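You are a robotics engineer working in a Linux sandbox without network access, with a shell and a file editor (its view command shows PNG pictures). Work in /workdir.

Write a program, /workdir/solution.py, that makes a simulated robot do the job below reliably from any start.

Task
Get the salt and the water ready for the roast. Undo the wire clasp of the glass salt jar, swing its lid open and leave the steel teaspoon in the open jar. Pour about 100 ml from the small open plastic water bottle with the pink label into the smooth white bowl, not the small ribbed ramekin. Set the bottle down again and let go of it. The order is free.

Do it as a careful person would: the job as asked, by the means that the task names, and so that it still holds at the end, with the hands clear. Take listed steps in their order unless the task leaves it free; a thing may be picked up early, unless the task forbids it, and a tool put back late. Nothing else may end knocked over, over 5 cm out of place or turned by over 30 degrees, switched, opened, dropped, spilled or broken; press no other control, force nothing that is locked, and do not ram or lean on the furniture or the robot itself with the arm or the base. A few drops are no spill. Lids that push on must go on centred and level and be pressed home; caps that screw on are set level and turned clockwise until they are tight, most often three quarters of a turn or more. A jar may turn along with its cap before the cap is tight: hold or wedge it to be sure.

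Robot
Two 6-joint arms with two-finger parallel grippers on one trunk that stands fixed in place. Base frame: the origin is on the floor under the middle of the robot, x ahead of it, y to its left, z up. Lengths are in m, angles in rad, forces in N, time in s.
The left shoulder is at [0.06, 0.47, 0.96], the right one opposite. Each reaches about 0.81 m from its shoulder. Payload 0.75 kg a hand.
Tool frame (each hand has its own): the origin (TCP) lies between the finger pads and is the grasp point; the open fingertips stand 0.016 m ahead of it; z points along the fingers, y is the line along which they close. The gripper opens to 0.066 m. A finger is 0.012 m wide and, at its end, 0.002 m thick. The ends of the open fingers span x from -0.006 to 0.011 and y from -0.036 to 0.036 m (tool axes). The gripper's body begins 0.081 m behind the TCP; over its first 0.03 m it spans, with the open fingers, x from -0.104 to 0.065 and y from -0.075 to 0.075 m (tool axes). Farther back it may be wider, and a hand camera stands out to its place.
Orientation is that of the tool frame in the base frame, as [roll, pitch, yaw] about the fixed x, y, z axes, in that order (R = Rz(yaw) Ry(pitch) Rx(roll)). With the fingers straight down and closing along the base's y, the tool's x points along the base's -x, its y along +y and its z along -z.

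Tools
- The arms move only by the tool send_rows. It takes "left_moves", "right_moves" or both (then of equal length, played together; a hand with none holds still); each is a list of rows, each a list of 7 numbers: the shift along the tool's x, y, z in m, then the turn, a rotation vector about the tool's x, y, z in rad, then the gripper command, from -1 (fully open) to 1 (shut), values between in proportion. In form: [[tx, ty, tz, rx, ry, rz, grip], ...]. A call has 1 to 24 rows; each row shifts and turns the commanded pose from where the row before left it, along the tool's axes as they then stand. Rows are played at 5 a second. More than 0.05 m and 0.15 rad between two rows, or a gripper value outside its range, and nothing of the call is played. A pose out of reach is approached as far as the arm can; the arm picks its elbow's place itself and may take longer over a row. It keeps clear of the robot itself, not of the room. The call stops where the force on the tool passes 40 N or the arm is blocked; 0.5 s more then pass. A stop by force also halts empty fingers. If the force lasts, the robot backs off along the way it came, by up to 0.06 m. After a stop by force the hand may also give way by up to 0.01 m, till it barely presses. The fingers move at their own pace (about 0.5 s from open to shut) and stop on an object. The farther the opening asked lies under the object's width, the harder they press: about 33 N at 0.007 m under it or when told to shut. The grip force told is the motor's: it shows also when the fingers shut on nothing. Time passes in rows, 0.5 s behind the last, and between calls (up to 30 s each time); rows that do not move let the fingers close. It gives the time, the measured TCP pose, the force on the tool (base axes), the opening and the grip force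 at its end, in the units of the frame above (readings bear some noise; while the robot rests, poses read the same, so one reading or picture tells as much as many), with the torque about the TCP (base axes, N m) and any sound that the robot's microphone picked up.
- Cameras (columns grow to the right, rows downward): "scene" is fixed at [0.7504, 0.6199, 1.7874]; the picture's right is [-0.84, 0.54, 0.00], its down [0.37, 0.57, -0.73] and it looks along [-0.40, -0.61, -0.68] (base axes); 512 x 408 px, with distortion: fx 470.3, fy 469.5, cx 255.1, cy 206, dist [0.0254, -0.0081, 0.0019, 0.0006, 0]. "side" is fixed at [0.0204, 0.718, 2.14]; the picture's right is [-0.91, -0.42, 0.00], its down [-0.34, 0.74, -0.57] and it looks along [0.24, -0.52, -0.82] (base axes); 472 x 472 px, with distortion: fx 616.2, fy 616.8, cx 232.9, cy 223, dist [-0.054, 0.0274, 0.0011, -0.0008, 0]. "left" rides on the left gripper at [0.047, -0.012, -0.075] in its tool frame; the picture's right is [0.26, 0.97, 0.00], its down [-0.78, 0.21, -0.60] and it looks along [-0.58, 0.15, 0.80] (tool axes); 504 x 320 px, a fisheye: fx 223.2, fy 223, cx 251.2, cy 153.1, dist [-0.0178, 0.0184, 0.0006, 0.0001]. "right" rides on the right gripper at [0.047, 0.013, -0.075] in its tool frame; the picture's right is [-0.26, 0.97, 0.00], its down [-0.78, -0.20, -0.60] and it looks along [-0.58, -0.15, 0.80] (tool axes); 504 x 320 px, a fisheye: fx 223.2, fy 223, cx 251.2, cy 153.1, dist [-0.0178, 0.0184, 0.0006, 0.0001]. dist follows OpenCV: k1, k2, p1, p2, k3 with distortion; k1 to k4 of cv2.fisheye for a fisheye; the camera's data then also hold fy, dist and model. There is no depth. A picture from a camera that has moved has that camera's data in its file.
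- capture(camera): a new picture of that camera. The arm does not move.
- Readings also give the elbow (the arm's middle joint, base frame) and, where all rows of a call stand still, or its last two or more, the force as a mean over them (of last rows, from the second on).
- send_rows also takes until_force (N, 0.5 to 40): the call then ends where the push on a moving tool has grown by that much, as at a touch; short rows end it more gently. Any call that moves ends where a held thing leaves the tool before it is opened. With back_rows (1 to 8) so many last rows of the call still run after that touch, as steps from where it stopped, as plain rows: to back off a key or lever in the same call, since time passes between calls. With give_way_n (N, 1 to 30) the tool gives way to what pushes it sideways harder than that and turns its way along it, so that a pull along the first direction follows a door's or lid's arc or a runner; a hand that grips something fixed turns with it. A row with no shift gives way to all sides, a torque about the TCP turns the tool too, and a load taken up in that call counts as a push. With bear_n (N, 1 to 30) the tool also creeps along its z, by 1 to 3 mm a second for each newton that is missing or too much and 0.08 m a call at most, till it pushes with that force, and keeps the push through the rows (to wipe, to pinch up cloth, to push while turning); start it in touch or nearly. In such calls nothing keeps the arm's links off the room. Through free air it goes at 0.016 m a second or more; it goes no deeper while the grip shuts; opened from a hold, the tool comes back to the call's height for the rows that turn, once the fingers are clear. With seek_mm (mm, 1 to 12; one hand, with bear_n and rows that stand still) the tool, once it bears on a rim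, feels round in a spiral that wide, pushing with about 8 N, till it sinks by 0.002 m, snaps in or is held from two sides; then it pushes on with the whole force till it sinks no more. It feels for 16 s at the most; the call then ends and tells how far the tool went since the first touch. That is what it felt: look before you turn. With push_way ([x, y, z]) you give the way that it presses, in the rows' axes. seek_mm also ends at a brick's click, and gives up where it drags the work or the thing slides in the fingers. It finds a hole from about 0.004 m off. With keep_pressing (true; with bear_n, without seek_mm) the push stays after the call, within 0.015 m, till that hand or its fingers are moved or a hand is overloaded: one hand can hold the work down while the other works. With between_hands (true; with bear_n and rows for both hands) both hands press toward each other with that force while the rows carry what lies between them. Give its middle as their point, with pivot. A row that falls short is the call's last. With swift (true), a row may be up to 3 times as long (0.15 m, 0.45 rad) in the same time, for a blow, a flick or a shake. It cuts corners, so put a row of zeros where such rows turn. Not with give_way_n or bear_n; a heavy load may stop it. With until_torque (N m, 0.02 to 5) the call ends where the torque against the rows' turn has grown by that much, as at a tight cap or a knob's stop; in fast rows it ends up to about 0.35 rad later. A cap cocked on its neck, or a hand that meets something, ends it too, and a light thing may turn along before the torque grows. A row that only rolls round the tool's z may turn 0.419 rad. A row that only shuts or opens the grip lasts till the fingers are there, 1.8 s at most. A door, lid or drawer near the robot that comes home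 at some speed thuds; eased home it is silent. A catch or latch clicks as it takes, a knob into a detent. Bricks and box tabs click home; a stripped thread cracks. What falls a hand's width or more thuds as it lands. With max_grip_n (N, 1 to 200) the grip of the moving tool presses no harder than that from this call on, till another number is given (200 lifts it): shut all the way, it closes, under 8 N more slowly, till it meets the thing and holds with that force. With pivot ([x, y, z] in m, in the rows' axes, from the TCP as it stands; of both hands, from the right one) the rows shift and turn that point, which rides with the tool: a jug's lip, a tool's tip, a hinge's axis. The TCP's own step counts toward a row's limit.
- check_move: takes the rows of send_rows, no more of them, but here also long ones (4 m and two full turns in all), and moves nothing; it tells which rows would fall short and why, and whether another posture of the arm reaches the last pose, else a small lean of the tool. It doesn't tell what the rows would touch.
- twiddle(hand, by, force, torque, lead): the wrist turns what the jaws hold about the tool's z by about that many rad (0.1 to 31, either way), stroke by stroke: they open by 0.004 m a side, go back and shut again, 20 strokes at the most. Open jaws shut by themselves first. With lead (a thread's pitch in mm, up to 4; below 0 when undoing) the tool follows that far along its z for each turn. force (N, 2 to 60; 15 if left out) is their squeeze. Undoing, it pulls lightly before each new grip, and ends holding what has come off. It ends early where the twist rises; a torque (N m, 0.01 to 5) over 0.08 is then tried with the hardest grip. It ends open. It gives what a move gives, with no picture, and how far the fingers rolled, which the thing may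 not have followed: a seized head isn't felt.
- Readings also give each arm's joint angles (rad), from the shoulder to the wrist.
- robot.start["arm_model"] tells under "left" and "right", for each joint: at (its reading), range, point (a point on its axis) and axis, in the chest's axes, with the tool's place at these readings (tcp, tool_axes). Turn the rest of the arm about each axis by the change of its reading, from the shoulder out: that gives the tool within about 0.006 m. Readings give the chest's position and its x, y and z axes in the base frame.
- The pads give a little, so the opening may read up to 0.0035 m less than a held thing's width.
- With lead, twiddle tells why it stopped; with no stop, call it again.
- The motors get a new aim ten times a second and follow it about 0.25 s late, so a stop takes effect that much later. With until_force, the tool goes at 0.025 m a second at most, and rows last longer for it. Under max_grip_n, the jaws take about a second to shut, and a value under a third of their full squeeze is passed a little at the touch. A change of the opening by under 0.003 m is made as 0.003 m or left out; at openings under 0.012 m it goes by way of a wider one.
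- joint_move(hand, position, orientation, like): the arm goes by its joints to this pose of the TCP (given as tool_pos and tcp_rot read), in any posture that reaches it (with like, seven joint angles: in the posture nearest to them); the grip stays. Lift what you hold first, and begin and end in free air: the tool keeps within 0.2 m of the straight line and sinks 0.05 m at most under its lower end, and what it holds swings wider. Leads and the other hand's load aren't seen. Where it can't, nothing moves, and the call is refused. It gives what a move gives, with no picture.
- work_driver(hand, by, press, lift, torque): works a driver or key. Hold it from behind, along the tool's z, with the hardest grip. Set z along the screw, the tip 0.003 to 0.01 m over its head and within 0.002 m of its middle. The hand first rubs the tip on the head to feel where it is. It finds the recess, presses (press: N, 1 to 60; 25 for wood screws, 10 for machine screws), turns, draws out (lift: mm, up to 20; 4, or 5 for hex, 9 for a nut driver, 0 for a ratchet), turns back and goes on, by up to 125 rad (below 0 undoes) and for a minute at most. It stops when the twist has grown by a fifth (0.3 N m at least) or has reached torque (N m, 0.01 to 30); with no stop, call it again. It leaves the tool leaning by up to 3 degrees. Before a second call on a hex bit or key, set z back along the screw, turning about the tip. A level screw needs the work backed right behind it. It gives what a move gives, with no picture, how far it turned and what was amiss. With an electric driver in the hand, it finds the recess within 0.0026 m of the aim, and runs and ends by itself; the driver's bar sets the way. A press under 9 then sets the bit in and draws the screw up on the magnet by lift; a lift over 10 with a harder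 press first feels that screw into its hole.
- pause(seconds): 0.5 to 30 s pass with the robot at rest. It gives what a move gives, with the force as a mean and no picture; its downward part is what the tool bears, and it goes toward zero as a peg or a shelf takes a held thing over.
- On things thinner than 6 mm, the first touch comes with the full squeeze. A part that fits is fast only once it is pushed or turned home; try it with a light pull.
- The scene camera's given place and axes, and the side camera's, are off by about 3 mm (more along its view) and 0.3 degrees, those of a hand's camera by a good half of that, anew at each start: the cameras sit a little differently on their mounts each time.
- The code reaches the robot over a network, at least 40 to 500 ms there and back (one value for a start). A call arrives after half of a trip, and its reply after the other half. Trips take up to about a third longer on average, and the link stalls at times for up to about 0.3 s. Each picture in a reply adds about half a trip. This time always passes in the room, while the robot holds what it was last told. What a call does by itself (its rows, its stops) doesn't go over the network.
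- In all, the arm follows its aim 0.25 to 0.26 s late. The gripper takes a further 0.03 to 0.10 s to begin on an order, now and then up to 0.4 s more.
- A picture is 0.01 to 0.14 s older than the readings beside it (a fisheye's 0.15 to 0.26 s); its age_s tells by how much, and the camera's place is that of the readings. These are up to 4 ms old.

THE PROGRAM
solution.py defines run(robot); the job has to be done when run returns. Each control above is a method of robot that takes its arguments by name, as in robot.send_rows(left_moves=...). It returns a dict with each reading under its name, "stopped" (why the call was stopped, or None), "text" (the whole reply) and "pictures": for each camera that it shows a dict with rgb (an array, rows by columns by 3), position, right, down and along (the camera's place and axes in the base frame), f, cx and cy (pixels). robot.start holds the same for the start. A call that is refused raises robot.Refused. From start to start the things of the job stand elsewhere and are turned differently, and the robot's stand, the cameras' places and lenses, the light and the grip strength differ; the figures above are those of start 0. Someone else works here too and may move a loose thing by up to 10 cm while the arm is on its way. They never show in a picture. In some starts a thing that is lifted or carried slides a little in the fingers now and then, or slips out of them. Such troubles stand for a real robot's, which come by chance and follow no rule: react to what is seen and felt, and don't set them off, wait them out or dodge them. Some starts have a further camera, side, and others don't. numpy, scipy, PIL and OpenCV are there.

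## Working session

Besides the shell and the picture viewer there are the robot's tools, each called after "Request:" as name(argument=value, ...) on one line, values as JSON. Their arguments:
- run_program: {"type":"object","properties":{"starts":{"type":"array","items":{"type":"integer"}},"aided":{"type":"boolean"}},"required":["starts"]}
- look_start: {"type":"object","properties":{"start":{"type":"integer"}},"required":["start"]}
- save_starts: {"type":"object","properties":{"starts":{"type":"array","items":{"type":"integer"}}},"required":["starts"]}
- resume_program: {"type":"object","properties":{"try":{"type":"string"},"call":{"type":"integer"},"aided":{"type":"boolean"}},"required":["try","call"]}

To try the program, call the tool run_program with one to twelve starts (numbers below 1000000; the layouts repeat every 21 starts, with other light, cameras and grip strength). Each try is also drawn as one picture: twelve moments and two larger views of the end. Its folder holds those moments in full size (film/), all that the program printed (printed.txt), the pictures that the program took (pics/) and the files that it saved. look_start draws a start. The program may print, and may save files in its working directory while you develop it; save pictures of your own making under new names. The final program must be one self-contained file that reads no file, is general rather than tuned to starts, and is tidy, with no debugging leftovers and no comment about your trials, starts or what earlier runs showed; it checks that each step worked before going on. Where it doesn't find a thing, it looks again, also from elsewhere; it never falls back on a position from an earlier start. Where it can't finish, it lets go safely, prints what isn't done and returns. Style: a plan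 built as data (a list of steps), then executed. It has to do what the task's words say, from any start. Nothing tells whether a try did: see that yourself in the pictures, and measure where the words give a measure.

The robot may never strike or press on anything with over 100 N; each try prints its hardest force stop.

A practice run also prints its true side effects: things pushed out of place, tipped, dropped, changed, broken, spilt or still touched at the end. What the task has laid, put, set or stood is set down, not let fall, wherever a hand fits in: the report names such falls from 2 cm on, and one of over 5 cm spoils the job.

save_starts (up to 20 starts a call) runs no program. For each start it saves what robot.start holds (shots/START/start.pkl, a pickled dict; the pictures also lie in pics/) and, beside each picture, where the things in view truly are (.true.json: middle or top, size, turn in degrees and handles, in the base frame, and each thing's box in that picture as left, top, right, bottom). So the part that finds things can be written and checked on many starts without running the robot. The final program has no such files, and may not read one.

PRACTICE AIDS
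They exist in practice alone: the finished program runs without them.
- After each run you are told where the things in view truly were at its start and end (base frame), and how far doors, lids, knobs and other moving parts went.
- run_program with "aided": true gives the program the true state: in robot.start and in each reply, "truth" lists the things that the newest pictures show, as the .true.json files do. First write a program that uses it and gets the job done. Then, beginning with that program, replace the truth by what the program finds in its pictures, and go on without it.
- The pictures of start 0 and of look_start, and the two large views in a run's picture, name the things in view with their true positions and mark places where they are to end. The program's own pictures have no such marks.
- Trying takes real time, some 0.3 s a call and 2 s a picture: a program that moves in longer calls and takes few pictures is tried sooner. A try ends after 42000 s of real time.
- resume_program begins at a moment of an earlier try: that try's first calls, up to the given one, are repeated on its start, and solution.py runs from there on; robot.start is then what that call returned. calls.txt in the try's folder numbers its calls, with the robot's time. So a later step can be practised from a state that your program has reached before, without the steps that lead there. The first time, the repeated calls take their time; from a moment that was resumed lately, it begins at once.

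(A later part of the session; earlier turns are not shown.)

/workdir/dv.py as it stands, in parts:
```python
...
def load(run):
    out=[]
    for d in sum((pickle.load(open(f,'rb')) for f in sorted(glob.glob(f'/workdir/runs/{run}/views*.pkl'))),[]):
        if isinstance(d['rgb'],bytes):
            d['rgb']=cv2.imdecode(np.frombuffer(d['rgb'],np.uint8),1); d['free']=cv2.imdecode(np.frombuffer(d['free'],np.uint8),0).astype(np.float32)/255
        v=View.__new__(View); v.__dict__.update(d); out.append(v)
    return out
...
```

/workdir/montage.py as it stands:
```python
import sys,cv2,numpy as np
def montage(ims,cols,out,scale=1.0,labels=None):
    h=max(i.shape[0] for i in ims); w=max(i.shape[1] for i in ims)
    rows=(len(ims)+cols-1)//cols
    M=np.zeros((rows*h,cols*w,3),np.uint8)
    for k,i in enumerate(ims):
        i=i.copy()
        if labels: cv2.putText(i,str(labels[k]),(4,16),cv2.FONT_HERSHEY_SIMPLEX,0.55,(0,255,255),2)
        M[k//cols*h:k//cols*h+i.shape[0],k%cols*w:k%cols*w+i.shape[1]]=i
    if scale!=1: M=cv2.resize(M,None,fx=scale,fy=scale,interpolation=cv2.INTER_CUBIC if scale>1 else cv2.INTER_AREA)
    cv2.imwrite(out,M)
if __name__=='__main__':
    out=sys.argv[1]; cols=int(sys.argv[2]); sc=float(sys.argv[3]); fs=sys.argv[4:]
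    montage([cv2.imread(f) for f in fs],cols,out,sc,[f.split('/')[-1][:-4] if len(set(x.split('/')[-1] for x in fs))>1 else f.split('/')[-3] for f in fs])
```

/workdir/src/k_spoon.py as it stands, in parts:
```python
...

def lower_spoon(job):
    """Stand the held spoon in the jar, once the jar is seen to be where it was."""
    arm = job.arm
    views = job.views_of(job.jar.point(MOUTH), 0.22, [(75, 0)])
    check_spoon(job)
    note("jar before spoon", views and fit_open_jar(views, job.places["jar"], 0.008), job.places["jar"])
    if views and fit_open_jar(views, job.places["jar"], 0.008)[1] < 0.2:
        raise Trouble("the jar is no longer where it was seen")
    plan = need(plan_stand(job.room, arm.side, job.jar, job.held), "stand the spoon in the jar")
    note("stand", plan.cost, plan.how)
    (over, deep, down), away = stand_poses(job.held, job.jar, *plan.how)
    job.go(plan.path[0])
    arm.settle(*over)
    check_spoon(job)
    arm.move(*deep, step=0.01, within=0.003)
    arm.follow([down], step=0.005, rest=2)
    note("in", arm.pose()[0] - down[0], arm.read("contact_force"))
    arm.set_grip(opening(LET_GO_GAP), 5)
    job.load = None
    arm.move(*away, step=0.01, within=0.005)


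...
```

Request:
run_program(starts=[313,334,355,376,317,338,359,326,347,368,332,316], aided=true)

```text
start 313: the program ran to its end; ended at 374 s after 304 calls; force stops 0; side effects: none; picture: runs/037_start313/film.png
truly, at the start (base frame, m): wire clasp middle [0.663, -0.097, 1.029], turned to 0.0 degrees (shut 0.0, open 150.0); salt jar lid middle [0.606, -0.093, 1.03], turned to -0.0 degrees (shut 0.0, open 125.0); teaspoon middle [0.406, -0.009, 0.897], turned 94.0 degrees; salt jar middle [0.606, -0.093, 0.954], turned 86.0 degrees; water bottle middle [0.507, 0.272, 0.971], turned -89.0 degrees; white bowl middle [0.629, 0.056, 0.925], turned 175.0 degrees; white onion slice middle [0.333, -0.453, 0.959], turned -90.0 degrees; rosemary sprig middle [0.368, -0.473, 0.968], turned 165.0 degrees; potato chunk middle [0.313, -0.461, 0.953], turned 150.0 degrees; red pepper strip middle [0.34, -0.48, 0.944], turned -9.0 degrees; tomato wedge middle [0.344, -0.537, 0.95], turned -65.0 degrees; rosemary sprig middle [0.369, -0.368, 0.973], turned -146.0 degrees; green pepper strip middle [0.287, -0.386, 0.951], turned -23.0 degrees; potato chunk middle [0.327, -0.428, 0.939], turned -179.0 degrees; rosemary sprig middle [0.395, -0.498, 0.95], turned 126.0 degrees; tomato wedge middle [0.384, -0.532, 0.949], turned -5.0 degrees
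truly, at the end (base frame, m): wire clasp middle [0.682, -0.098, 1.02], turned to 47.6 degrees (shut 0.0, open 150.0); salt jar lid middle [0.515, -0.09, 1.063], turned to 125.0 degrees (shut 0.0, open 125.0); teaspoon middle [0.595, -0.113, 0.977], turned 95.0 degrees; salt jar middle [0.606, -0.094, 0.954], turned 87.0 degrees; water bottle middle [0.507, 0.272, 0.971], turned -89.0 degrees; white bowl middle [0.629, 0.056, 0.925], turned 175.0 degrees; white onion slice middle [0.333, -0.453, 0.959], turned -90.0 degrees; potato chunk middle [0.271, -0.349, 0.97], turned -120.0 degrees; potato chunk middle [0.313, -0.461, 0.953], turned 150.0 degrees; green pepper strip middle [0.287, -0.386, 0.951], turned -23.0 degrees; rosemary sprig middle [0.368, -0.473, 0.968], turned 165.0 degrees; red pepper strip middle [0.34, -0.48, 0.944], turned -9.0 degrees; tomato wedge middle [0.344, -0.537, 0.95], turned -65.0 degrees; potato chunk middle [0.327, -0.428, 0.939], turned -179.0 degrees; pan handle middle [0.29, -0.477, 0.922], turned to -0.0 degrees (shut 0.0, open 95.0); rosemary sprig middle [0.369, -0.368, 0.973], turned -146.0 degrees
truly, parts that move: wire clasp turns from 0 (shut) to 150 (open) degrees: 0 at the start, 0 to 47.6 on the way, 47.6 at the end; salt jar lid turns from 0 (shut) to 125 (open) degrees: -0 at the start, -0 to 125 on the way, 125 at the end; pan handle turns from 0 (shut) to 95 (open) degrees: -0 at the start, -0 to -0 on the way, -0 at the end

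start 334: the program ran to its end; ended at 1552 s after 952 calls; force stops 1, the hardest at 40 N; side effects: none; picture: runs/037_start334/film.png
truly, at the start (base frame, m): wire clasp middle [0.663, -0.097, 1.029], turned to 0.0 degrees (shut 0.0, open 150.0); salt jar lid middle [0.606, -0.093, 1.03], turned to -0.0 degrees (shut 0.0, open 125.0); teaspoon middle [0.406, -0.009, 0.897], turned 94.0 degrees; salt jar middle [0.606, -0.093, 0.954], turned 86.0 degrees; water bottle middle [0.507, 0.272, 0.971], turned -89.0 degrees; white bowl middle [0.629, 0.056, 0.925], turned 175.0 degrees; white onion slice middle [0.333, -0.453, 0.959], turned -90.0 degrees; rosemary sprig middle [0.368, -0.473, 0.968], turned 165.0 degrees; potato chunk middle [0.313, -0.461, 0.953], turned 150.0 degrees; red pepper strip middle [0.34, -0.48, 0.944], turned -9.0 degrees; tomato wedge middle [0.344, -0.537, 0.95], turned -65.0 degrees; rosemary sprig middle [0.369, -0.368, 0.973], turned -146.0 degrees; green pepper strip middle [0.287, -0.386, 0.951], turned -23.0 degrees; potato chunk middle [0.327, -0.428, 0.939], turned -179.0 degrees; rosemary sprig middle [0.395, -0.498, 0.95], turned 126.0 degrees; tomato wedge middle [0.384, -0.532, 0.949], turned -5.0 degrees
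truly, at the end (base frame, m): wire clasp middle [0.681, -0.09, 1.022], turned to 41.9 degrees (shut 0.0, open 150.0); salt jar lid middle [0.516, -0.106, 1.063], turned to 125.0 degrees (shut 0.0, open 125.0); teaspoon middle [0.597, -0.114, 0.974], turned 43.0 degrees; salt jar middle [0.606, -0.097, 0.954], turned 95.0 degrees; water bottle middle [0.507, 0.272, 0.971], turned -89.0 degrees; white bowl middle [0.629, 0.056, 0.925], turned 175.0 degrees; white onion slice middle [0.333, -0.453, 0.959], turned -90.0 degrees; potato chunk middle [0.271, -0.349, 0.97], turned -120.0 degrees; potato chunk middle [0.313, -0.461, 0.953], turned 150.0 degrees; green pepper strip middle [0.287, -0.386, 0.951], turned -23.0 degrees; rosemary sprig middle [0.368, -0.473, 0.968], turned 165.0 degrees; red pepper strip middle [0.34, -0.48, 0.944], turned -9.0 degrees; tomato wedge middle [0.344, -0.537, 0.95], turned -65.0 degrees; potato chunk middle [0.327, -0.428, 0.939], turned -179.0 degrees; pan handle middle [0.29, -0.477, 0.922], turned to -0.0 degrees (shut 0.0, open 95.0); potato chunk middle [0.291, -0.401, 0.93], turned 170.0 degrees
truly, parts that move: wire clasp turns from 0 (shut) to 150 (open) degrees: 0 at the start, 0 to 41.9 on the way, 41.9 at the end; salt jar lid turns from 0 (shut) to 125 (open) degrees: -0 at the start, -0 to 125 on the way, 125 at the end; pan handle turns from 0 (shut) to 95 (open) degrees: -0 at the start, -0 to -0 on the way, -0 at the end

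start 355: the program ran to its end; ended at 579 s after 486 calls; force stops 0; side effects: none; picture: runs/037_start355/film.png
truly, at the start (base frame, m): wire clasp middle [0.663, -0.097, 1.029], turned to 0.0 degrees (shut 0.0, open 150.0); salt jar lid middle [0.606, -0.093, 1.03], turned to -0.0 degrees (shut 0.0, open 125.0); teaspoon middle [0.406, -0.009, 0.897], turned 94.0 degrees; salt jar middle [0.606, -0.093, 0.954], turned 86.0 degrees; water bottle middle [0.507, 0.272, 0.971], turned -89.0 degrees; white bowl middle [0.629, 0.056, 0.925], turned 175.0 degrees; white onion slice middle [0.333, -0.453, 0.959], turned -90.0 degrees; rosemary sprig middle [0.368, -0.473, 0.968], turned 165.0 degrees; potato chunk middle [0.313, -0.461, 0.953], turned 150.0 degrees; red pepper strip middle [0.34, -0.48, 0.944], turned -9.0 degrees; tomato wedge middle [0.344, -0.537, 0.95], turned -65.0 degrees; rosemary sprig middle [0.369, -0.368, 0.973], turned -146.0 degrees; green pepper strip middle [0.287, -0.386, 0.951], turned -23.0 degrees; potato chunk middle [0.327, -0.428, 0.939], turned -179.0 degrees; rosemary sprig middle [0.395, -0.498, 0.95], turned 126.0 degrees; tomato wedge middle [0.384, -0.532, 0.949], turned -5.0 degrees
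truly, at the end (base frame, m): wire clasp middle [0.683, -0.097, 1.021], turned to 45.6 degrees (shut 0.0, open 150.0); salt jar lid middle [0.517, -0.092, 1.063], turned to 125.0 degrees (shut 0.0, open 125.0); teaspoon middle [0.601, -0.114, 0.974], turned 88.0 degrees; salt jar middle [0.608, -0.095, 0.954], turned 88.0 degrees; water bottle middle [0.507, 0.272, 0.971], turned -89.0 degrees; white bowl middle [0.629, 0.056, 0.925], turned 175.0 degrees; white onion slice middle [0.333, -0.453, 0.959], turned -90.0 degrees; potato chunk middle [0.271, -0.349, 0.97], turned -120.0 degrees; potato chunk middle [0.313, -0.461, 0.953], turned 150.0 degrees; green pepper strip middle [0.287, -0.386, 0.951], turned -23.0 degrees; rosemary sprig middle [0.368, -0.473, 0.968], turned 165.0 degrees; red pepper strip middle [0.34, -0.48, 0.944], turned -9.0 degrees; tomato wedge middle [0.344, -0.537, 0.95], turned -65.0 degrees; potato chunk middle [0.327, -0.428, 0.939], turned -179.0 degrees; pan handle middle [0.29, -0.477, 0.922], turned to -0.0 degrees (shut 0.0, open 95.0); potato chunk middle [0.291, -0.401, 0.93], turned 170.0 degrees
truly, parts that move: wire clasp turns from 0 (shut) to 150 (open) degrees: 0 at the start, 0 to 45.6 on the way, 45.6 at the end; salt jar lid turns from 0 (shut) to 125 (open) degrees: -0 at the start, -0 to 125 on the way, 125 at the end; pan handle turns from 0 (shut) to 95 (open) degrees: -0 at the start, -0 to -0 on the way, -0 at the end; cutlery drawer slides from 0 (shut) to 400 (open) mm: 0 at the start, 0 to 0 on the way, 0 at the end
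The spoon was let go in the jar and is not on the counter, but it does not show clearly.

start 376: the program ran to its end; ended at 951 s after 667 calls; force stops 0; side effects: none; picture: runs/037_start376/film.png
truly, at the start (base frame, m): wire clasp middle [0.663, -0.097, 1.029], turned to 0.0 degrees (shut 0.0, open 150.0); salt jar lid middle [0.606, -0.093, 1.03], turned to -0.0 degrees (shut 0.0, open 125.0); teaspoon middle [0.406, -0.009, 0.897], turned 94.0 degrees; salt jar middle [0.606, -0.093, 0.954], turned 86.0 degrees; water bottle middle [0.507, 0.272, 0.971], turned -89.0 degrees; white bowl middle [0.629, 0.056, 0.925], turned 175.0 degrees; white onion slice middle [0.333, -0.453, 0.959], turned -90.0 degrees; rosemary sprig middle [0.368, -0.473, 0.968], turned 165.0 degrees; potato chunk middle [0.313, -0.461, 0.953], turned 150.0 degrees; red pepper strip middle [0.34, -0.48, 0.944], turned -9.0 degrees; tomato wedge middle [0.344, -0.537, 0.95], turned -65.0 degrees; rosemary sprig middle [0.369, -0.368, 0.973], turned -146.0 degrees; green pepper strip middle [0.287, -0.386, 0.951], turned -23.0 degrees; potato chunk middle [0.327, -0.428, 0.939], turned -179.0 degrees; rosemary sprig middle [0.395, -0.498, 0.95], turned 126.0 degrees; tomato wedge middle [0.384, -0.532, 0.949], turned -5.0 degrees
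truly, at the end (base frame, m): wire clasp middle [0.688, -0.1, 1.011], turned to 71.0 degrees (shut 0.0, open 150.0); salt jar lid middle [0.516, -0.097, 1.063], turned to 125.0 degrees (shut 0.0, open 125.0); teaspoon middle [0.595, -0.09, 0.978], turned -30.0 degrees; salt jar middle [0.607, -0.098, 0.954], turned 89.0 degrees; water bottle middle [0.507, 0.272, 0.971], turned -89.0 degrees; white bowl middle [0.629, 0.056, 0.925], turned 175.0 degrees; white onion slice middle [0.333, -0.453, 0.959], turned -90.0 degrees; potato chunk middle [0.313, -0.461, 0.953], turned 150.0 degrees; potato chunk middle [0.271, -0.349, 0.97], turned -120.0 degrees; green pepper strip middle [0.287, -0.386, 0.951], turned -23.0 degrees; rosemary sprig middle [0.368, -0.473, 0.968], turned 165.0 degrees; red pepper strip middle [0.34, -0.48, 0.944], turned -9.0 degrees; tomato wedge middle [0.344, -0.537, 0.95], turned -65.0 degrees; potato chunk middle [0.327, -0.428, 0.939], turned -179.0 degrees; pan handle middle [0.29, -0.477, 0.922], turned to -0.0 degrees (shut 0.0, open 95.0); potato chunk middle [0.291, -0.401, 0.93], turned 170.0 degrees
truly, parts that move: wire clasp turns from 0 (shut) to 150 (open) degrees: 0 at the start, 0 to 71 on the way, 71 at the end; salt jar lid turns from 0 (shut) to 125 (open) degrees: -0 at the start, -0 to 125 on the way, 125 at the end; pan handle turns from 0 (shut) to 95 (open) degrees: -0 at the start, -0 to -0 on the way, -0 at the end; cutlery drawer slides from 0 (shut) to 400 (open) mm: 0 at the start, 0 to 0 on the way, 0 at the end
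The spoon was let go in the jar and is not on the counter, but it does not show clearly.

start 317: the program ran to its end; ended at 452 s after 387 calls; force stops 0; side effects: none; picture: runs/037_start317/film.png
truly, at the start (base frame, m): wire clasp middle [0.458, -0.066, 1.029], turned to 0.0 degrees (shut 0.0, open 150.0); salt jar lid middle [0.457, -0.123, 1.03], turned to -0.0 degrees (shut 0.0, open 125.0); teaspoon middle [0.374, -0.083, 0.897], turned 93.0 degrees; salt jar middle [0.457, -0.123, 0.954], turned 178.0 degrees; water bottle middle [0.463, 0.162, 0.971], turned 120.0 degrees; white bowl middle [0.681, -0.125, 0.925], turned 160.0 degrees; potato chunk middle [0.271, -0.449, 0.97], turned -120.0 degrees; rosemary sprig middle [0.369, -0.468, 0.973], turned -146.0 degrees; potato chunk middle [0.331, -0.418, 0.963], turned -29.0 degrees; red onion slice middle [0.327, -0.459, 0.952], turned 2.0 degrees; green pepper strip middle [0.287, -0.486, 0.951], turned -23.0 degrees; rosemary sprig middle [0.372, -0.428, 0.966], turned -92.0 degrees; green pepper strip middle [0.344, -0.481, 0.95], turned 172.0 degrees; white onion slice middle [0.333, -0.553, 0.959], turned -90.0 degrees; potato chunk middle [0.291, -0.434, 0.936], turned 79.0 degrees; tomato wedge middle [0.336, -0.455, 0.933], turned 176.0 degrees
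truly, at the end (base frame, m): wire clasp middle [0.453, -0.056, 0.98], turned to 149.5 degrees (shut 0.0, open 150.0); salt jar lid middle [0.456, -0.216, 1.063], turned to 125.0 degrees (shut 0.0, open 125.0); teaspoon middle [0.464, -0.115, 0.977], turned -124.0 degrees; salt jar middle [0.454, -0.125, 0.954], turned -179.0 degrees; water bottle middle [0.463, 0.162, 0.971], turned 120.0 degrees; white bowl middle [0.681, -0.125, 0.925], turned 160.0 degrees; potato chunk middle [0.271, -0.449, 0.97], turned -120.0 degrees; green pepper strip middle [0.287, -0.486, 0.951], turned -23.0 degrees; potato chunk middle [0.331, -0.418, 0.963], turned -29.0 degrees; red onion slice middle [0.327, -0.459, 0.952], turned 2.0 degrees; rosemary sprig middle [0.369, -0.468, 0.973], turned -146.0 degrees; potato chunk middle [0.291, -0.434, 0.936], turned 79.0 degrees; white onion slice middle [0.333, -0.553, 0.959], turned -90.0 degrees; green pepper strip middle [0.344, -0.481, 0.95], turned 172.0 degrees; tomato wedge middle [0.298, -0.472, 0.928], turned 149.0 degrees; potato chunk middle [0.313, -0.561, 0.953], turned 150.0 degrees
truly, parts that move: wire clasp turns from 0 (shut) to 150 (open) degrees: 0 at the start, 0 to 149.5 on the way, 149.5 at the end; salt jar lid turns from 0 (shut) to 125 (open) degrees: -0 at the start, -0 to 125 on the way, 125 at the end; cutlery drawer slides from 0 (shut) to 400 (open) mm: 0 at the start, 0 to 0 on the way, 0 at the end

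start 338: the program ran to its end; ended at 538 s after 373 calls; force stops 0; side effects: none; picture: runs/037_start338/film.png
truly, at the start (base frame, m): wire clasp middle [0.458, -0.066, 1.029], turned to 0.0 degrees (shut 0.0, open 150.0); salt jar lid middle [0.457, -0.123, 1.03], turned to -0.0 degrees (shut 0.0, open 125.0); teaspoon middle [0.374, -0.083, 0.897], turned 93.0 degrees; salt jar middle [0.457, -0.123, 0.954], turned 178.0 degrees; water bottle middle [0.463, 0.162, 0.971], turned 120.0 degrees; white bowl middle [0.681, -0.125, 0.925], turned 160.0 degrees; potato chunk middle [0.271, -0.449, 0.97], turned -120.0 degrees; rosemary sprig middle [0.369, -0.468, 0.973], turned -146.0 degrees; potato chunk middle [0.331, -0.418, 0.963], turned -29.0 degrees; red onion slice middle [0.327, -0.459, 0.952], turned 2.0 degrees; green pepper strip middle [0.287, -0.486, 0.951], turned -23.0 degrees; rosemary sprig middle [0.372, -0.428, 0.966], turned -92.0 degrees; green pepper strip middle [0.344, -0.481, 0.95], turned 172.0 degrees; white onion slice middle [0.333, -0.553, 0.959], turned -90.0 degrees; potato chunk middle [0.291, -0.434, 0.936], turned 79.0 degrees; tomato wedge middle [0.336, -0.455, 0.933], turned 176.0 degrees
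truly, at the end (base frame, m): wire clasp middle [0.454, -0.053, 0.981], turned to 143.9 degrees (shut 0.0, open 150.0); salt jar lid middle [0.456, -0.215, 1.063], turned to 125.0 degrees (shut 0.0, open 125.0); teaspoon middle [0.465, -0.137, 0.979], turned 133.0 degrees; salt jar middle [0.455, -0.124, 0.954], turned -179.0 degrees; water bottle middle [0.463, 0.162, 0.971], turned 120.0 degrees; white bowl middle [0.681, -0.125, 0.925], turned 160.0 degrees; potato chunk middle [0.271, -0.449, 0.97], turned -120.0 degrees; green pepper strip middle [0.287, -0.486, 0.951], turned -23.0 degrees; potato chunk middle [0.331, -0.418, 0.963], turned -29.0 degrees; red onion slice middle [0.327, -0.459, 0.952], turned 2.0 degrees; rosemary sprig middle [0.369, -0.468, 0.973], turned -146.0 degrees; potato chunk middle [0.291, -0.434, 0.936], turned 79.0 degrees; white onion slice middle [0.333, -0.553, 0.959], turned -90.0 degrees; green pepper strip middle [0.344, -0.481, 0.95], turned 172.0 degrees; tomato wedge middle [0.298, -0.472, 0.928], turned 149.0 degrees; potato chunk middle [0.313, -0.561, 0.953], turned 150.0 degrees
truly, parts that move: wire clasp turns from 0 (shut) to 150 (open) degrees: 0 at the start, 0 to 143.9 on the way, 143.9 at the end; salt jar lid turns from 0 (shut) to 125 (open) degrees: -0 at the start, -0 to 125 on the way, 125 at the end; cutlery drawer slides from 0 (shut) to 400 (open) mm: 0 at the start, 0 to 0 on the way, 0 at the end

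start 359: the program ran to its end; ended at 466 s after 401 calls; force stops 0; side effects: none; picture: runs/037_start359/film.png
truly, at the start (base frame, m): wire clasp middle [0.458, -0.066, 1.029], turned to 0.0 degrees (shut 0.0, open 150.0); salt jar lid middle [0.457, -0.123, 1.03], turned to -0.0 degrees (shut 0.0, open 125.0); teaspoon middle [0.374, -0.083, 0.897], turned 93.0 degrees; salt jar middle [0.457, -0.123, 0.954], turned 178.0 degrees; water bottle middle [0.463, 0.162, 0.971], turned 120.0 degrees; white bowl middle [0.681, -0.125, 0.925], turned 160.0 degrees; potato chunk middle [0.271, -0.449, 0.97], turned -120.0 degrees; rosemary sprig middle [0.369, -0.468, 0.973], turned -146.0 degrees; potato chunk middle [0.331, -0.418, 0.963], turned -29.0 degrees; red onion slice middle [0.327, -0.459, 0.952], turned 2.0 degrees; green pepper strip middle [0.287, -0.486, 0.951], turned -23.0 degrees; rosemary sprig middle [0.372, -0.428, 0.966], turned -92.0 degrees; green pepper strip middle [0.344, -0.481, 0.95], turned 172.0 degrees; white onion slice middle [0.333, -0.553, 0.959], turned -90.0 degrees; potato chunk middle [0.291, -0.434, 0.936], turned 79.0 degrees; tomato wedge middle [0.336, -0.455, 0.933], turned 176.0 degrees
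truly, at the end (base frame, m): wire clasp middle [0.457, -0.051, 0.982], turned to 141.5 degrees (shut 0.0, open 150.0); salt jar lid middle [0.446, -0.213, 1.063], turned to 125.0 degrees (shut 0.0, open 125.0); teaspoon middle [0.434, -0.108, 0.976], turned -60.0 degrees; salt jar middle [0.452, -0.122, 0.954], turned 176.0 degrees; water bottle middle [0.463, 0.162, 0.971], turned 120.0 degrees; white bowl middle [0.681, -0.125, 0.925], turned 160.0 degrees; potato chunk middle [0.271, -0.449, 0.97], turned -120.0 degrees; green pepper strip middle [0.287, -0.486, 0.951], turned -23.0 degrees; potato chunk middle [0.331, -0.418, 0.963], turned -29.0 degrees; red onion slice middle [0.327, -0.459, 0.952], turned 2.0 degrees; rosemary sprig middle [0.369, -0.468, 0.973], turned -146.0 degrees; potato chunk middle [0.291, -0.434, 0.936], turned 79.0 degrees; white onion slice middle [0.333, -0.553, 0.959], turned -90.0 degrees; green pepper strip middle [0.344, -0.481, 0.95], turned 172.0 degrees; tomato wedge middle [0.298, -0.472, 0.928], turned 149.0 degrees; potato chunk middle [0.313, -0.561, 0.953], turned 150.0 degrees
truly, parts that move: wire clasp turns from 0 (shut) to 150 (open) degrees: 0 at the start, 0 to 141.5 on the way, 141.5 at the end; salt jar lid turns from 0 (shut) to 125 (open) degrees: -0 at the start, -0 to 125 on the way, 125 at the end; cutlery drawer slides from 0 (shut) to 400 (open) mm: 0 at the start, 0 to 0 on the way, 0 at the end

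start 326: the program ran to its end; ended at 456 s after 379 calls; force stops 0; side effects: none; picture: runs/037_start326/film.png
truly, at the start (base frame, m): wire clasp middle [0.347, -0.137, 1.029], turned to 0.0 degrees (shut 0.0, open 150.0); salt jar lid middle [0.404, -0.134, 1.03], turned to -0.0 degrees (shut 0.0, open 125.0); teaspoon middle [0.361, -0.021, 0.897], turned -160.0 degrees; salt jar middle [0.404, -0.134, 0.954], turned -87.0 degrees; water bottle middle [0.587, 0.086, 0.971], turned -95.0 degrees; white bowl middle [0.666, -0.074, 0.925], turned -67.0 degrees; potato chunk middle [0.331, -0.418, 0.963], turned -29.0 degrees; rosemary sprig middle [0.371, -0.397, 0.959], turned 14.0 degrees; potato chunk middle [0.271, -0.449, 0.97], turned -120.0 degrees; rosemary sprig middle [0.372, -0.428, 0.966], turned -92.0 degrees; green pepper strip middle [0.415, -0.368, 0.939], turned 179.0 degrees; potato chunk middle [0.366, -0.397, 0.931], turned -54.0 degrees; potato chunk middle [0.404, -0.387, 0.939], turned 109.0 degrees; potato chunk middle [0.291, -0.434, 0.936], turned 79.0 degrees; potato chunk middle [0.327, -0.418, 0.93], turned 132.0 degrees; rosemary sprig middle [0.497, -0.353, 0.966], turned 134.0 degrees
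truly, at the end (base frame, m): wire clasp middle [0.335, -0.133, 0.981], turned to 144.5 degrees (shut 0.0, open 150.0); salt jar lid middle [0.496, -0.132, 1.063], turned to 125.0 degrees (shut 0.0, open 125.0); teaspoon middle [0.423, -0.139, 0.979], turned 177.0 degrees; salt jar middle [0.405, -0.132, 0.954], turned -90.0 degrees; water bottle middle [0.587, 0.086, 0.971], turned -95.0 degrees; white bowl middle [0.666, -0.074, 0.925], turned -67.0 degrees; potato chunk middle [0.271, -0.449, 0.97], turned -120.0 degrees; green pepper strip middle [0.287, -0.486, 0.951], turned -23.0 degrees; potato chunk middle [0.331, -0.418, 0.963], turned -29.0 degrees; red onion slice middle [0.327, -0.459, 0.952], turned 2.0 degrees; rosemary sprig middle [0.369, -0.468, 0.973], turned -146.0 degrees; potato chunk middle [0.291, -0.434, 0.936], turned 79.0 degrees; white onion slice middle [0.333, -0.553, 0.959], turned -90.0 degrees; green pepper strip middle [0.344, -0.481, 0.95], turned 172.0 degrees; tomato wedge middle [0.298, -0.472, 0.928], turned 149.0 degrees; potato chunk middle [0.313, -0.561, 0.953], turned 150.0 degrees
truly, parts that move: wire clasp turns from 0 (shut) to 150 (open) degrees: 0 at the start, 0 to 144.5 on the way, 144.5 at the end; salt jar lid turns from 0 (shut) to 125 (open) degrees: -0 at the start, -0 to 125 on the way, 125 at the end; cutlery drawer slides from 0 (shut) to 400 (open) mm: 0 at the start, 0 to 0 on the way, 0 at the end

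start 347: the program ran to its end; ended at 361 s after 316 calls; force stops 0; side effects: none; picture: runs/037_start347/film.png
truly, at the start (base frame, m): wire clasp middle [0.347, -0.137, 1.029], turned to 0.0 degrees (shut 0.0, open 150.0); salt jar lid middle [0.404, -0.134, 1.03], turned to -0.0 degrees (shut 0.0, open 125.0); teaspoon middle [0.361, -0.021, 0.897], turned -160.0 degrees; salt jar middle [0.404, -0.134, 0.954], turned -87.0 degrees; water bottle middle [0.587, 0.086, 0.971], turned -95.0 degrees; white bowl middle [0.666, -0.074, 0.925], turned -67.0 degrees; potato chunk middle [0.271, -0.449, 0.97], turned -120.0 degrees; rosemary sprig middle [0.369, -0.468, 0.973], turned -146.0 degrees; potato chunk middle [0.331, -0.418, 0.963], turned -29.0 degrees; red onion slice middle [0.327, -0.459, 0.952], turned 2.0 degrees; green pepper strip middle [0.287, -0.486, 0.951], turned -23.0 degrees; rosemary sprig middle [0.372, -0.428, 0.966], turned -92.0 degrees; green pepper strip middle [0.344, -0.481, 0.95], turned 172.0 degrees; white onion slice middle [0.333, -0.553, 0.959], turned -90.0 degrees; potato chunk middle [0.291, -0.434, 0.936], turned 79.0 degrees; rosemary sprig middle [0.371, -0.397, 0.959], turned 14.0 degrees
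truly, at the end (base frame, m): wire clasp middle [0.333, -0.133, 0.982], turned to 141.6 degrees (shut 0.0, open 150.0); salt jar lid middle [0.495, -0.132, 1.063], turned to 125.0 degrees (shut 0.0, open 125.0); teaspoon middle [0.404, -0.146, 0.978], turned 86.0 degrees; salt jar middle [0.404, -0.132, 0.954], turned -90.0 degrees; water bottle middle [0.587, 0.086, 0.971], turned -95.0 degrees; white bowl middle [0.666, -0.074, 0.925], turned -67.0 degrees; potato chunk middle [0.271, -0.449, 0.97], turned -120.0 degrees; green pepper strip middle [0.287, -0.486, 0.951], turned -23.0 degrees; potato chunk middle [0.331, -0.418, 0.963], turned -29.0 degrees; red onion slice middle [0.327, -0.459, 0.952], turned 2.0 degrees; rosemary sprig middle [0.369, -0.468, 0.973], turned -146.0 degrees; potato chunk middle [0.291, -0.434, 0.936], turned 79.0 degrees; white onion slice middle [0.333, -0.553, 0.959], turned -90.0 degrees; green pepper strip middle [0.344, -0.481, 0.95], turned 172.0 degrees; tomato wedge middle [0.298, -0.472, 0.928], turned 149.0 degrees; potato chunk middle [0.313, -0.561, 0.953], turned 150.0 degrees
truly, parts that move: wire clasp turns from 0 (shut) to 150 (open) degrees: 0 at the start, 0 to 141.6 on the way, 141.6 at the end; salt jar lid turns from 0 (shut) to 125 (open) degrees: -0 at the start, -0 to 125 on the way, 125 at the end

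start 368: the program ran to its end; ended at 373 s after 328 calls; force stops 1, the hardest at 41 N; side effects: none; picture: runs/037_start368/film.png
truly, at the start (base frame, m): wire clasp middle [0.347, -0.137, 1.029], turned to 0.0 degrees (shut 0.0, open 150.0); salt jar lid middle [0.404, -0.134, 1.03], turned to -0.0 degrees (shut 0.0, open 125.0); teaspoon middle [0.361, -0.021, 0.897], turned -160.0 degrees; salt jar middle [0.404, -0.134, 0.954], turned -87.0 degrees; water bottle middle [0.587, 0.086, 0.971], turned -95.0 degrees; white bowl middle [0.666, -0.074, 0.925], turned -67.0 degrees; potato chunk middle [0.33, -0.418, 0.963], turned -29.0 degrees; rosemary sprig middle [0.371, -0.397, 0.959], turned 14.0 degrees; potato chunk middle [0.271, -0.449, 0.97], turned -120.0 degrees; rosemary sprig middle [0.372, -0.428, 0.966], turned -92.0 degrees; potato chunk middle [0.366, -0.397, 0.931], turned -54.0 degrees; potato chunk middle [0.291, -0.434, 0.936], turned 79.0 degrees; green pepper strip middle [0.414, -0.368, 0.939], turned 179.0 degrees; potato chunk middle [0.326, -0.418, 0.93], turned 132.0 degrees; potato chunk middle [0.404, -0.387, 0.939], turned 109.0 degrees; red onion slice middle [0.327, -0.459, 0.952], turned 2.0 degrees
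truly, at the end (base frame, m): wire clasp middle [0.334, -0.133, 0.981], turned to 144.6 degrees (shut 0.0, open 150.0); salt jar lid middle [0.496, -0.132, 1.063], turned to 125.0 degrees (shut 0.0, open 125.0); teaspoon middle [0.402, -0.147, 0.973], turned 65.0 degrees; salt jar middle [0.405, -0.133, 0.954], turned -90.0 degrees; water bottle middle [0.587, 0.086, 0.971], turned -95.0 degrees; white bowl middle [0.666, -0.074, 0.925], turned -67.0 degrees; potato chunk middle [0.271, -0.449, 0.97], turned -120.0 degrees; green pepper strip middle [0.287, -0.486, 0.951], turned -23.0 degrees; potato chunk middle [0.33, -0.418, 0.963], turned -29.0 degrees; red onion slice middle [0.327, -0.459, 0.952], turned 2.0 degrees; rosemary sprig middle [0.369, -0.468, 0.973], turned -146.0 degrees; potato chunk middle [0.291, -0.434, 0.936], turned 79.0 degrees; white onion slice middle [0.333, -0.553, 0.959], turned -90.0 degrees; green pepper strip middle [0.344, -0.481, 0.95], turned 172.0 degrees; tomato wedge middle [0.298, -0.472, 0.928], turned 149.0 degrees; potato chunk middle [0.313, -0.561, 0.953], turned 150.0 degrees
truly, parts that move: wire clasp turns from 0 (shut) to 150 (open) degrees: 0 at the start, 0 to 144.6 on the way, 144.6 at the end; salt jar lid turns from 0 (shut) to 125 (open) degrees: -0 at the start, -0 to 125 on the way, 125 at the end

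start 332: the program ran to its end; ended at 1021 s after 741 calls; force stops 1, the hardest at 57 N; side effects: none; picture: runs/037_start332/film.png
truly, at the start (base frame, m): wire clasp middle [0.484, 0.074, 1.029], turned to 0.0 degrees (shut 0.0, open 150.0); salt jar lid middle [0.427, 0.07, 1.03], turned to -0.0 degrees (shut 0.0, open 125.0); teaspoon middle [0.343, 0.206, 0.897], turned 148.0 degrees; salt jar middle [0.427, 0.07, 0.954], turned 94.0 degrees; water bottle middle [0.486, 0.315, 0.971], turned -180.0 degrees; white bowl middle [0.6, 0.15, 0.925], turned 106.0 degrees; tomato wedge middle [0.294, -0.387, 0.95], turned -65.0 degrees; tomato wedge middle [0.334, -0.382, 0.949], turned -5.0 degrees; potato chunk middle [0.341, -0.42, 0.937], turned -99.0 degrees; tomato wedge middle [0.314, -0.417, 0.926], turned -69.0 degrees; rosemary sprig middle [0.384, -0.379, 0.953], turned -64.0 degrees; rosemary sprig middle [0.318, -0.323, 0.968], turned 165.0 degrees; rosemary sprig middle [0.345, -0.348, 0.95], turned 126.0 degrees; red onion slice middle [0.335, -0.383, 0.927], turned 84.0 degrees; potato chunk middle [0.289, -0.361, 0.929], turned -5.0 degrees; potato chunk middle [0.377, -0.415, 0.925], turned -124.0 degrees
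truly, at the end (base frame, m): wire clasp middle [0.496, 0.079, 0.981], turned to 144.0 degrees (shut 0.0, open 150.0); salt jar lid middle [0.335, 0.061, 1.063], turned to 125.0 degrees (shut 0.0, open 125.0); teaspoon middle [0.356, 0.093, 0.897], turned -82.0 degrees; salt jar middle [0.426, 0.071, 0.954], turned 96.0 degrees; water bottle middle [0.486, 0.315, 0.971], turned -180.0 degrees; white bowl middle [0.662, 0.083, 0.925], turned 105.0 degrees; tomato wedge middle [0.294, -0.387, 0.95], turned -65.0 degrees; tomato wedge middle [0.334, -0.382, 0.949], turned -5.0 degrees; tomato wedge middle [0.314, -0.417, 0.926], turned -69.0 degrees; potato chunk middle [0.341, -0.42, 0.937], turned -99.0 degrees; rosemary sprig middle [0.318, -0.323, 0.968], turned 165.0 degrees; potato chunk middle [0.289, -0.361, 0.929], turned -5.0 degrees; red pepper strip middle [0.29, -0.33, 0.944], turned -9.0 degrees; white onion slice middle [0.283, -0.303, 0.959], turned -90.0 degrees; potato chunk middle [0.263, -0.311, 0.953], turned 150.0 degrees; rosemary sprig middle [0.345, -0.348, 0.95], turned 126.0 degrees
truly, parts that move: wire clasp turns from 0 (shut) to 150 (open) degrees: 0 at the start, 0 to 144 on the way, 144 at the end; salt jar lid turns from 0 (shut) to 125 (open) degrees: -0 at the start, -0 to 125 on the way, 125 at the end; cutlery drawer slides from 0 (shut) to 400 (open) mm: 0 at the start, 0 to 0 on the way, 0 at the end
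Not done: leave the teaspoon in the jar (the spoon is not to be seen).

start 316: the program ran to its end; ended at 549 s after 384 calls; force stops 0; side effects: none; picture: runs/037_start316/film.png
truly, at the start (base frame, m): wire clasp middle [0.454, -0.201, 1.029], turned to 0.0 degrees (shut 0.0, open 150.0); salt jar lid middle [0.478, -0.149, 1.03], turned to -0.0 degrees (shut 0.0, open 125.0); teaspoon middle [0.461, 0.04, 0.897], turned 120.0 degrees; salt jar middle [0.478, -0.149, 0.954], turned -25.0 degrees; water bottle middle [0.63, 0.018, 0.971], turned 37.0 degrees; white bowl middle [0.714, -0.177, 0.925], turned 101.0 degrees; potato chunk middle [0.38, -0.468, 0.963], turned -29.0 degrees; potato chunk middle [0.321, -0.499, 0.97], turned -120.0 degrees; rosemary sprig middle [0.421, -0.447, 0.959], turned 14.0 degrees; potato chunk middle [0.416, -0.447, 0.931], turned -54.0 degrees; potato chunk middle [0.341, -0.484, 0.936], turned 79.0 degrees; rosemary sprig middle [0.422, -0.478, 0.966], turned -92.0 degrees; green pepper strip middle [0.464, -0.418, 0.939], turned 179.0 degrees; potato chunk middle [0.376, -0.468, 0.93], turned 132.0 degrees; potato chunk middle [0.454, -0.437, 0.939], turned 109.0 degrees; red onion slice middle [0.377, -0.509, 0.952], turned 2.0 degrees
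truly, at the end (base frame, m): wire clasp middle [0.453, -0.213, 0.981], turned to 144.2 degrees (shut 0.0, open 150.0); salt jar lid middle [0.515, -0.064, 1.063], turned to 125.0 degrees (shut 0.0, open 125.0); teaspoon middle [0.478, -0.134, 0.981], turned -78.0 degrees; salt jar middle [0.48, -0.148, 0.954], turned -22.0 degrees; water bottle middle [0.63, 0.018, 0.971], turned 37.0 degrees; white bowl middle [0.714, -0.177, 0.925], turned 101.0 degrees; potato chunk middle [0.321, -0.499, 0.97], turned -120.0 degrees; green pepper strip middle [0.337, -0.536, 0.951], turned -23.0 degrees; potato chunk middle [0.38, -0.468, 0.963], turned -29.0 degrees; potato chunk middle [0.341, -0.484, 0.936], turned 79.0 degrees; red onion slice middle [0.377, -0.509, 0.952], turned 2.0 degrees; tomato wedge middle [0.348, -0.522, 0.928], turned 149.0 degrees; rosemary sprig middle [0.419, -0.518, 0.973], turned -146.0 degrees; rosemary sprig middle [0.422, -0.478, 0.966], turned -92.0 degrees; potato chunk middle [0.341, -0.551, 0.93], turned 170.0 degrees; tomato wedge middle [0.317, -0.501, 0.912], turned -117.0 degrees
truly, parts that move: wire clasp turns from 0 (shut) to 150 (open) degrees: 0 at the start, 0 to 144.2 on the way, 144.2 at the end; salt jar lid turns from 0 (shut) to 125 (open) degrees: -0 at the start, -0 to 125 on the way, 125 at the end; cutlery drawer slides from 0 (shut) to 400 (open) mm: 0 at the start, 0 to 0 on the way, 0 at the end
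```

```bash
cd /workdir; sed -n '/swing the lid/,$p' runs/037_start332/notes.txt | cut -c1-170 | head -80
```

```text
191 v47 t264 STEP swing the lid open
191 v47 t264 arms {left:(0.815 (0.035 1.222 1.222 -1.571 0.750)) right:(2.308 (0.047 -1.571 1.222 -2.094 1))}
203 v48 t282 under
204 v48 t283 trace [0.3172 1.491 -1.984]
205 v48 t284 trace [0.045 0.1554 5.485]
206 v48 t286 trace [-0.5792 -0.4359 5.487]
207 v48 t288 trace [-0.3043 0.3139 -3.096]
208 v48 t289    truth lid [8.2]
208 v48 t289 trace [1.855 -0.0628 -7.638]
209 v48 t291    truth lid [26.3]
209 v48 t291 trace [-0.602 0.3628 0.8139]
210 v48 t293    truth lid [40.8]
210 v48 t293 trace [-1.153 0.746 2.825]
211 v48 t295    truth lid [53.6]
211 v48 t295 trace [-0.0094 0.2776 1.688]
212 v48 t297    truth lid [67.4]
212 v48 t297 trace [-0.5538 0.1779 1.591]
213 v48 t299    truth lid [81]
213 v48 t299 trace [-0.0293 0.4106 1.299]
214 v48 t301    truth lid [125]
214 v48 t301 trace [-0.7782 0.42 1.497]
215 v48 t303 trace [-0.447 -0.1553 0.3967]
229 v52 t320 locate jar [0.4252 0.0768 1.033] 0.565
234 v53 t325 lid [6.496 123.9] 0.689
234 v53 t325 STEP leave the teaspoon in the jar
234 v53 t325 spoon plan left left [0.41 0.43 0.89 0.7854]
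246 v57 t358 locate spoon [0.3408 0.2105 0.887 2.606] 0.320
246 v57 t358 pinch 0.312 [-20 0 180] -0.031
254 v58 t368 spoon at hand [0.339 0.211 0.8887 2.593] 0.301 [-0.0017 0.0005 0.0017 -0.0125]
260 v58 t377 touch down 3.000 2.297
261 v58 t379 touch down 6.000 4.984
262 v58 t380 touch down 9.000 8.377
263 v58 t382 touch down 12.000 11.262
264 v58 t384 touch down 15.000 14.944
265 v58 t385 touch down 18.000 16.057
266 v58 t386 touch down 21.000 16.163
266 v58 t386 down [0.0005 -0.0019 -0.0033] (0.100 -0.500 19.300)
267 v58 t388    truth spoon [0.341 0.203 0.897 146 13]
267 v58 t388 narrow [-0.0015 -0.0039 -0.0028] (6.200 -9.300 5.700) 12.900
268 v58 t390 gap 6.500
269 v58 t393    truth spoon [0.34 0.206 0.958 145 14]
270 v58 t395    truth spoon [0.384 0.343 1.047 98 28]
272 v58 t398    truth spoon [0.414 0.423 0.963 42 14]
274 v58 t401    truth spoon [0.417 0.423 0.905 34 87]
276 v58 t404    truth spoon [0.418 0.422 0.907 34 87]
278 v58 t407    truth spoon [0.416 0.423 0.9 35 87]
279 v58 t410    truth spoon [0.423 0.414 0.897 27 0]
294 v62 t428 locate spoon [0.4148 0.4168 0.8875 0.5304] 0.249
294 v62 t428 pinch 0.123 [20 0 0] -0.031
298 v63 t434 spoon at hand [0.4198 0.4205 0.8855 0.4829] 0.520 [0.005 0.0038 -0.002 -0.0475]
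305 v63 t445 touch down 3.000 2.192
306 v63 t446 touch down 6.000 5.082
307 v63 t448 touch down 9.000 8.679
308 v63 t449 touch down 12.000 11.448
309 v63 t450 touch down 15.000 12.956
310 v63 t452 touch down 18.000 13.264
311 v63 t454 touch down 21.000 13.278
311 v63 t454 down [0.0013 0 -0.001] (-3.500 -4.500 27.500)
312 v63 t456 narrow [0.0003 0.0027 -0.001] (-9.600 -0.200 30.300) 15.800
313 v63 t457    truth spoon [0.424 0.417 0.898 25 1]
313 v63 t457    STOP stopped in row 1 (left hand): the force on the tool passed its limit a ([-0.339 -0.07 2.236 0.368 0.731 -1.04] [4.1 -4.1 4.3 0.33 0.4 0.12])
313 v63 t457 gap 6.700
314 v63 t459    truth spoon [0.421 0.415 0.948 27 11]
315 v63 t461    truth spoon [0.422 0.283 1.121 22 65]
317 v63 t464    truth spoon [0.401 0.125 1.099 47 84]
318 v63 t465    truth spoon [0.4 0.123 1.099 47 85]
319 v64 t465 jar before spoon ([0.4254 0.0771 1.029] 0.610) [0.4252 0.0768 1.033]
319 v64 t465 stand 0.106 (0.838 0.401 -0.349 0.016)
320 v64 t467    truth spoon [0.385 0.084 1.142 -56 98]
322 v64 t470    truth spoon [0.402 0.034 1.105 -96 110]
326 v64 t475    truth spoon [0.401 0.032 1.105 -95 110]
327 v64 t476    truth spoon [0.4 0.035 1.111 -95 110]
328 v64 t480    truth spoon [0.356 0.093 0.897 -82 18]
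328 v64 t480    STOP stopped in row 12 (left hand): the held thing left the tool; the comma ([-0.574 0.414 1.288 -0.883 1.251 -1.431] [-3 2.8 -2.1 -0.01 -0.01 -0.01])
328 v64 t480 TROUBLE the left hand was stopped on its way: stopped in row 12 (left hand): the held thing left the tool; the commanded pose is now the measured one
330 v64 t484 STEP leave the teaspoon in the jar
330 v64 t484 spoon plan left None None
348 v69 t505 locate jar [0.4252 0.0768 1.033] 0.556
351 v70 t509 lid [6.496 124.6] 0.486
364 v74 t524 locate spoon [0.4083 0.4333 0.8867 0.6829] 0.063
```

```bash
cd /workdir; for s in 334 376 355; do echo == $s; grep -E "STEP|TROUBLE|STOP|leaning|truth (clasp|lid)|MOVED" runs/037_start$s/notes.txt | cut -c1-110 | awk '!/truth lid/ || NR%3==0'; done; for s in 313 317 338 359 326 347 368 316; do echo == $s; grep -E "TROUBLE|STOP|leaning|MOVED" runs/037_start$s/notes.txt | cut -c1-130; done
```

```text
== 334
0 v0 t0    truth clasp [0]
0 v2 t0 STEP look round the counter
61 v21 t72 STEP undo the clasp
154 v39 t224 TROUBLE the clasp is still shut
156 v39 t229 STEP undo the clasp
279 v57 t422 TROUBLE the clasp is still shut
281 v57 t427 STEP undo the clasp
405 v75 t622 TROUBLE the clasp is still shut
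407 v75 t626 STEP undo the clasp
530 v93 t822 TROUBLE the clasp is still shut
532 v93 t826 STEP undo the clasp
600 v103 t935    truth clasp [17.2]
648 v111 t1011 STEP push the clasp down
648 v111 t1011 STEP set the bottle down
648 v111 t1011 STEP swing the lid open
664 v112 t1040    truth clasp [21.7]
665 v112 t1042    truth clasp [38.8]
667 v112 t1045    truth clasp [41.6]
667 v112 t1045    STOP stopped in row 4 (right hand): the force on the tool passed its limit  ([0.321 0.923 0.
669 v112 t1050    truth lid [29.1]
672 v112 t1056    truth lid [71.5]
696 v117 t1087 STEP leave the teaspoon in the jar
721 v122 t1152 TROUBLE the spoon is no longer where it was seen
723 v122 t1157 STEP leave the teaspoon in the jar
778 v138 t1254 TROUBLE there is no free way to take the spoon
780 v138 t1265 STEP leave the teaspoon in the jar
947 v159 t1546 leaning 0.395 ([0.6059 -0.0974 1.036] 0.531) [0.6059 -0.0974 1.036]
947 v159 t1546 STEP take the hands away
== 376
0 v0 t0    truth clasp [0]
0 v2 t0 STEP look round the counter
61 v21 t62 STEP undo the clasp
158 v39 t209 TROUBLE the clasp is still shut
160 v39 t213 STEP undo the clasp
278 v57 t379 TROUBLE the clasp is still shut
280 v57 t383 STEP undo the clasp
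353 v67 t489 TROUBLE the fingertips do not get in behind the clasp
355 v67 t494 STEP undo the clasp
429 v77 t596    truth clasp [17.5]
483 v85 t673 STEP push the clasp down
483 v85 t673 STEP set the bottle down
483 v85 t673 STEP swing the lid open
503 v86 t705    truth clasp [31.6]
504 v86 t706    truth clasp [47.2]
506 v86 t709    truth clasp [70.8]
506 v86 t709    truth lid [7.7]
509 v86 t715    truth lid [56.1]
512 v86 t720    truth lid [110.5]
536 v91 t749 STEP leave the teaspoon in the jar
617 v100 t887 leaning 0.262 ([0.6046 -0.0976 1.038] 0.557) [0.6046 -0.0974 1.038]
660 v112 t940 STEP take the hands away
== 355
0 v0 t0    truth clasp [0]
0 v2 t0 STEP look round the counter
61 v21 t49 STEP undo the clasp
154 v39 t167 TROUBLE the clasp is still shut
156 v39 t170 STEP undo the clasp
216 v49 t238    truth clasp [10.2]
217 v49 t239    truth clasp [28.2]
257 v57 t285 STEP push the clasp down
257 v57 t285 STEP set the bottle down
257 v57 t285 STEP swing the lid open
266 v58 t300 MOVED jar [0.606 -0.114] [0.604 -0.098] 0.107 0.380 0.492
266 v58 t300 TROUBLE the jar has been moved
268 v58 t303 STEP swing the lid open
311 v67 t346    truth clasp [32.9]
313 v67 t348    truth clasp [45.5]
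314 v67 t350    truth lid [34.2]
317 v67 t355    truth lid [73]
320 v67 t360    truth lid [125]
341 v72 t379 STEP leave the teaspoon in the jar
424 v81 t511 leaning 0.162 ([0.608 -0.0973 1.037] 0.489) [0.6074 -0.0968 1.037]
479 v94 t571 STEP take the hands away
== 313
299 v54 t369 leaning 0.277 ([0.6114 -0.1013 1.038] 0.427) [0.6116 -0.1013 1.038]
== 317
379 v67 t444 leaning 0.621 ([0.4562 -0.1256 1.038] 0.581) [0.4562 -0.1256 1.038]
== 338
368 v66 t529 leaning 0.632 ([0.4514 -0.1235 1.034] 0.690) [0.4512 -0.1235 1.034]
== 359
396 v74 t461 leaning 0.560 ([0.455 -0.1214 1.038] 0.528) [0.4548 -0.1214 1.038]
== 326
271 v64 t312 TROUBLE the spoon is no longer where it was seen
375 v86 t451 leaning 0.623 ([0.4082 -0.132 1.039] 0.486) [0.4081 -0.132 1.039]
== 347
311 v69 t354 leaning 0.800 ([0.404 -0.1339 1.037] 0.687) [0.4042 -0.1339 1.038]
== 368
287 v64 t328    STOP stopped (left hand): the force on the tool passed its limit at 41 N (t ([-0.934 0.771 0.695 -0.15 1.494 1.864
324 v69 t368 leaning 0.597 ([0.4032 -0.1333 1.039] 0.597) [0.4034 -0.1331 1.038]
== 316
381 v68 t543 leaning 0.465 ([0.4772 -0.1463 1.038] 0.372) [0.477 -0.1461 1.038]
```

```bash
cd /workdir; sed -n '/t524 locate spoon/,$p' runs/037_start332/notes.txt | cut -c1-150 | head -30; sed -n 314,330p runs/037_start332/calls.txt | cut -c1-200; cat > t92.py <<'E'
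from dv import *
ims=[]
for run in sys.argv[1:]:
    V=load(run)
    for i,v in enumerate(V):
        if 'lower_spoon' in v.tag: im=np.ascontiguousarray(v.rgb[...,::-1]); cv2.putText(im,run[-3:]+' v%d'%i,(5,20),0,.6,(0,255,0),2); ims.append(im)
while len(ims)%3: ims.append(ims[0]*0)
cv2.imwrite('m.png',np.vstack([np.hstack(ims[i:i+3]) for i in range(0,len(ims),3)]))
E
python3 t92.py 037_start{332,313,334,355,376,317,338,359,326,347,368,316}
```

```text
364 v74 t524 locate spoon [0.4083 0.4333 0.8867 0.6829] 0.063
388 v80 t561 locate spoon [0.455 0.3255 0.8825 4.158] 0.090
429 v94 t614 locate spoon [0.2273 0.343 0.892 1.467] 0.150
473 v108 t672 locate spoon [0.6305 0.4475 0.8965 1.808] 0.224
473 v108 t672 TROUBLE the spoon is not to be seen
475 v108 t676 STEP leave the teaspoon in the jar
475 v108 t676 spoon plan left None None
495 v113 t699 locate jar [0.4252 0.0768 1.033] 0.534
498 v114 t703 lid [6.496 124.6] 0.482
511 v118 t719 locate spoon [0.4083 0.4348 0.8882 0.6929] 0.063
551 v132 t771 locate spoon [0.2898 0.3703 0.878 4.708] 0.162
594 v146 t829 locate spoon [0.6488 0.3893 0.8932 1.968] 0.163
637 v160 t885 locate spoon [0.217 0.343 0.8908 1.285] 0.141
637 v160 t885 TROUBLE the spoon is not to be seen
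639 v160 t890 STEP leave the teaspoon in the jar
639 v160 t890 spoon plan left None None
660 v165 t915 locate jar [0.4252 0.0769 1.033] 0.555
663 v166 t919 lid [6.496 124.6] 0.488
664 v166 t921 TROUBLE the spoon is not to be seen
666 v166 t924 STEP leave the teaspoon in the jar
666 v166 t924 spoon plan left None None
684 v171 t945 locate jar [0.4252 0.0768 1.032] 0.557
687 v172 t949 lid [6.496 124.6] 0.514
688 v172 t951 TROUBLE the spoon is not to be seen
690 v172 t955 STEP leave the teaspoon in the jar
690 v172 t955 spoon plan left None None
708 v177 t976 locate jar [0.4252 0.0768 1.032] 0.548
711 v178 t980 lid [6.496 125.3] 0.514
712 v178 t982 TROUBLE the spoon is not to be seen
714 v178 t985 STEP leave the teaspoon in the jar
314 459.3 s send_rows
315 461.1 s joint_move
316 462.1 s send_rows
317 463.9 s joint_move
318 465.0 s send_rows
319 465.4 s capture
320 467.1 s joint_move
321 468.2 s send_rows
322 469.7 s joint_move
323 470.8 s send_rows
324 472.1 s send_rows
325 473.4 s send_rows
326 474.7 s send_rows
327 476.0 s send_rows
328 480.0 s send_rows
329 481.6 s send_rows
330 484.1 s send_rows
```

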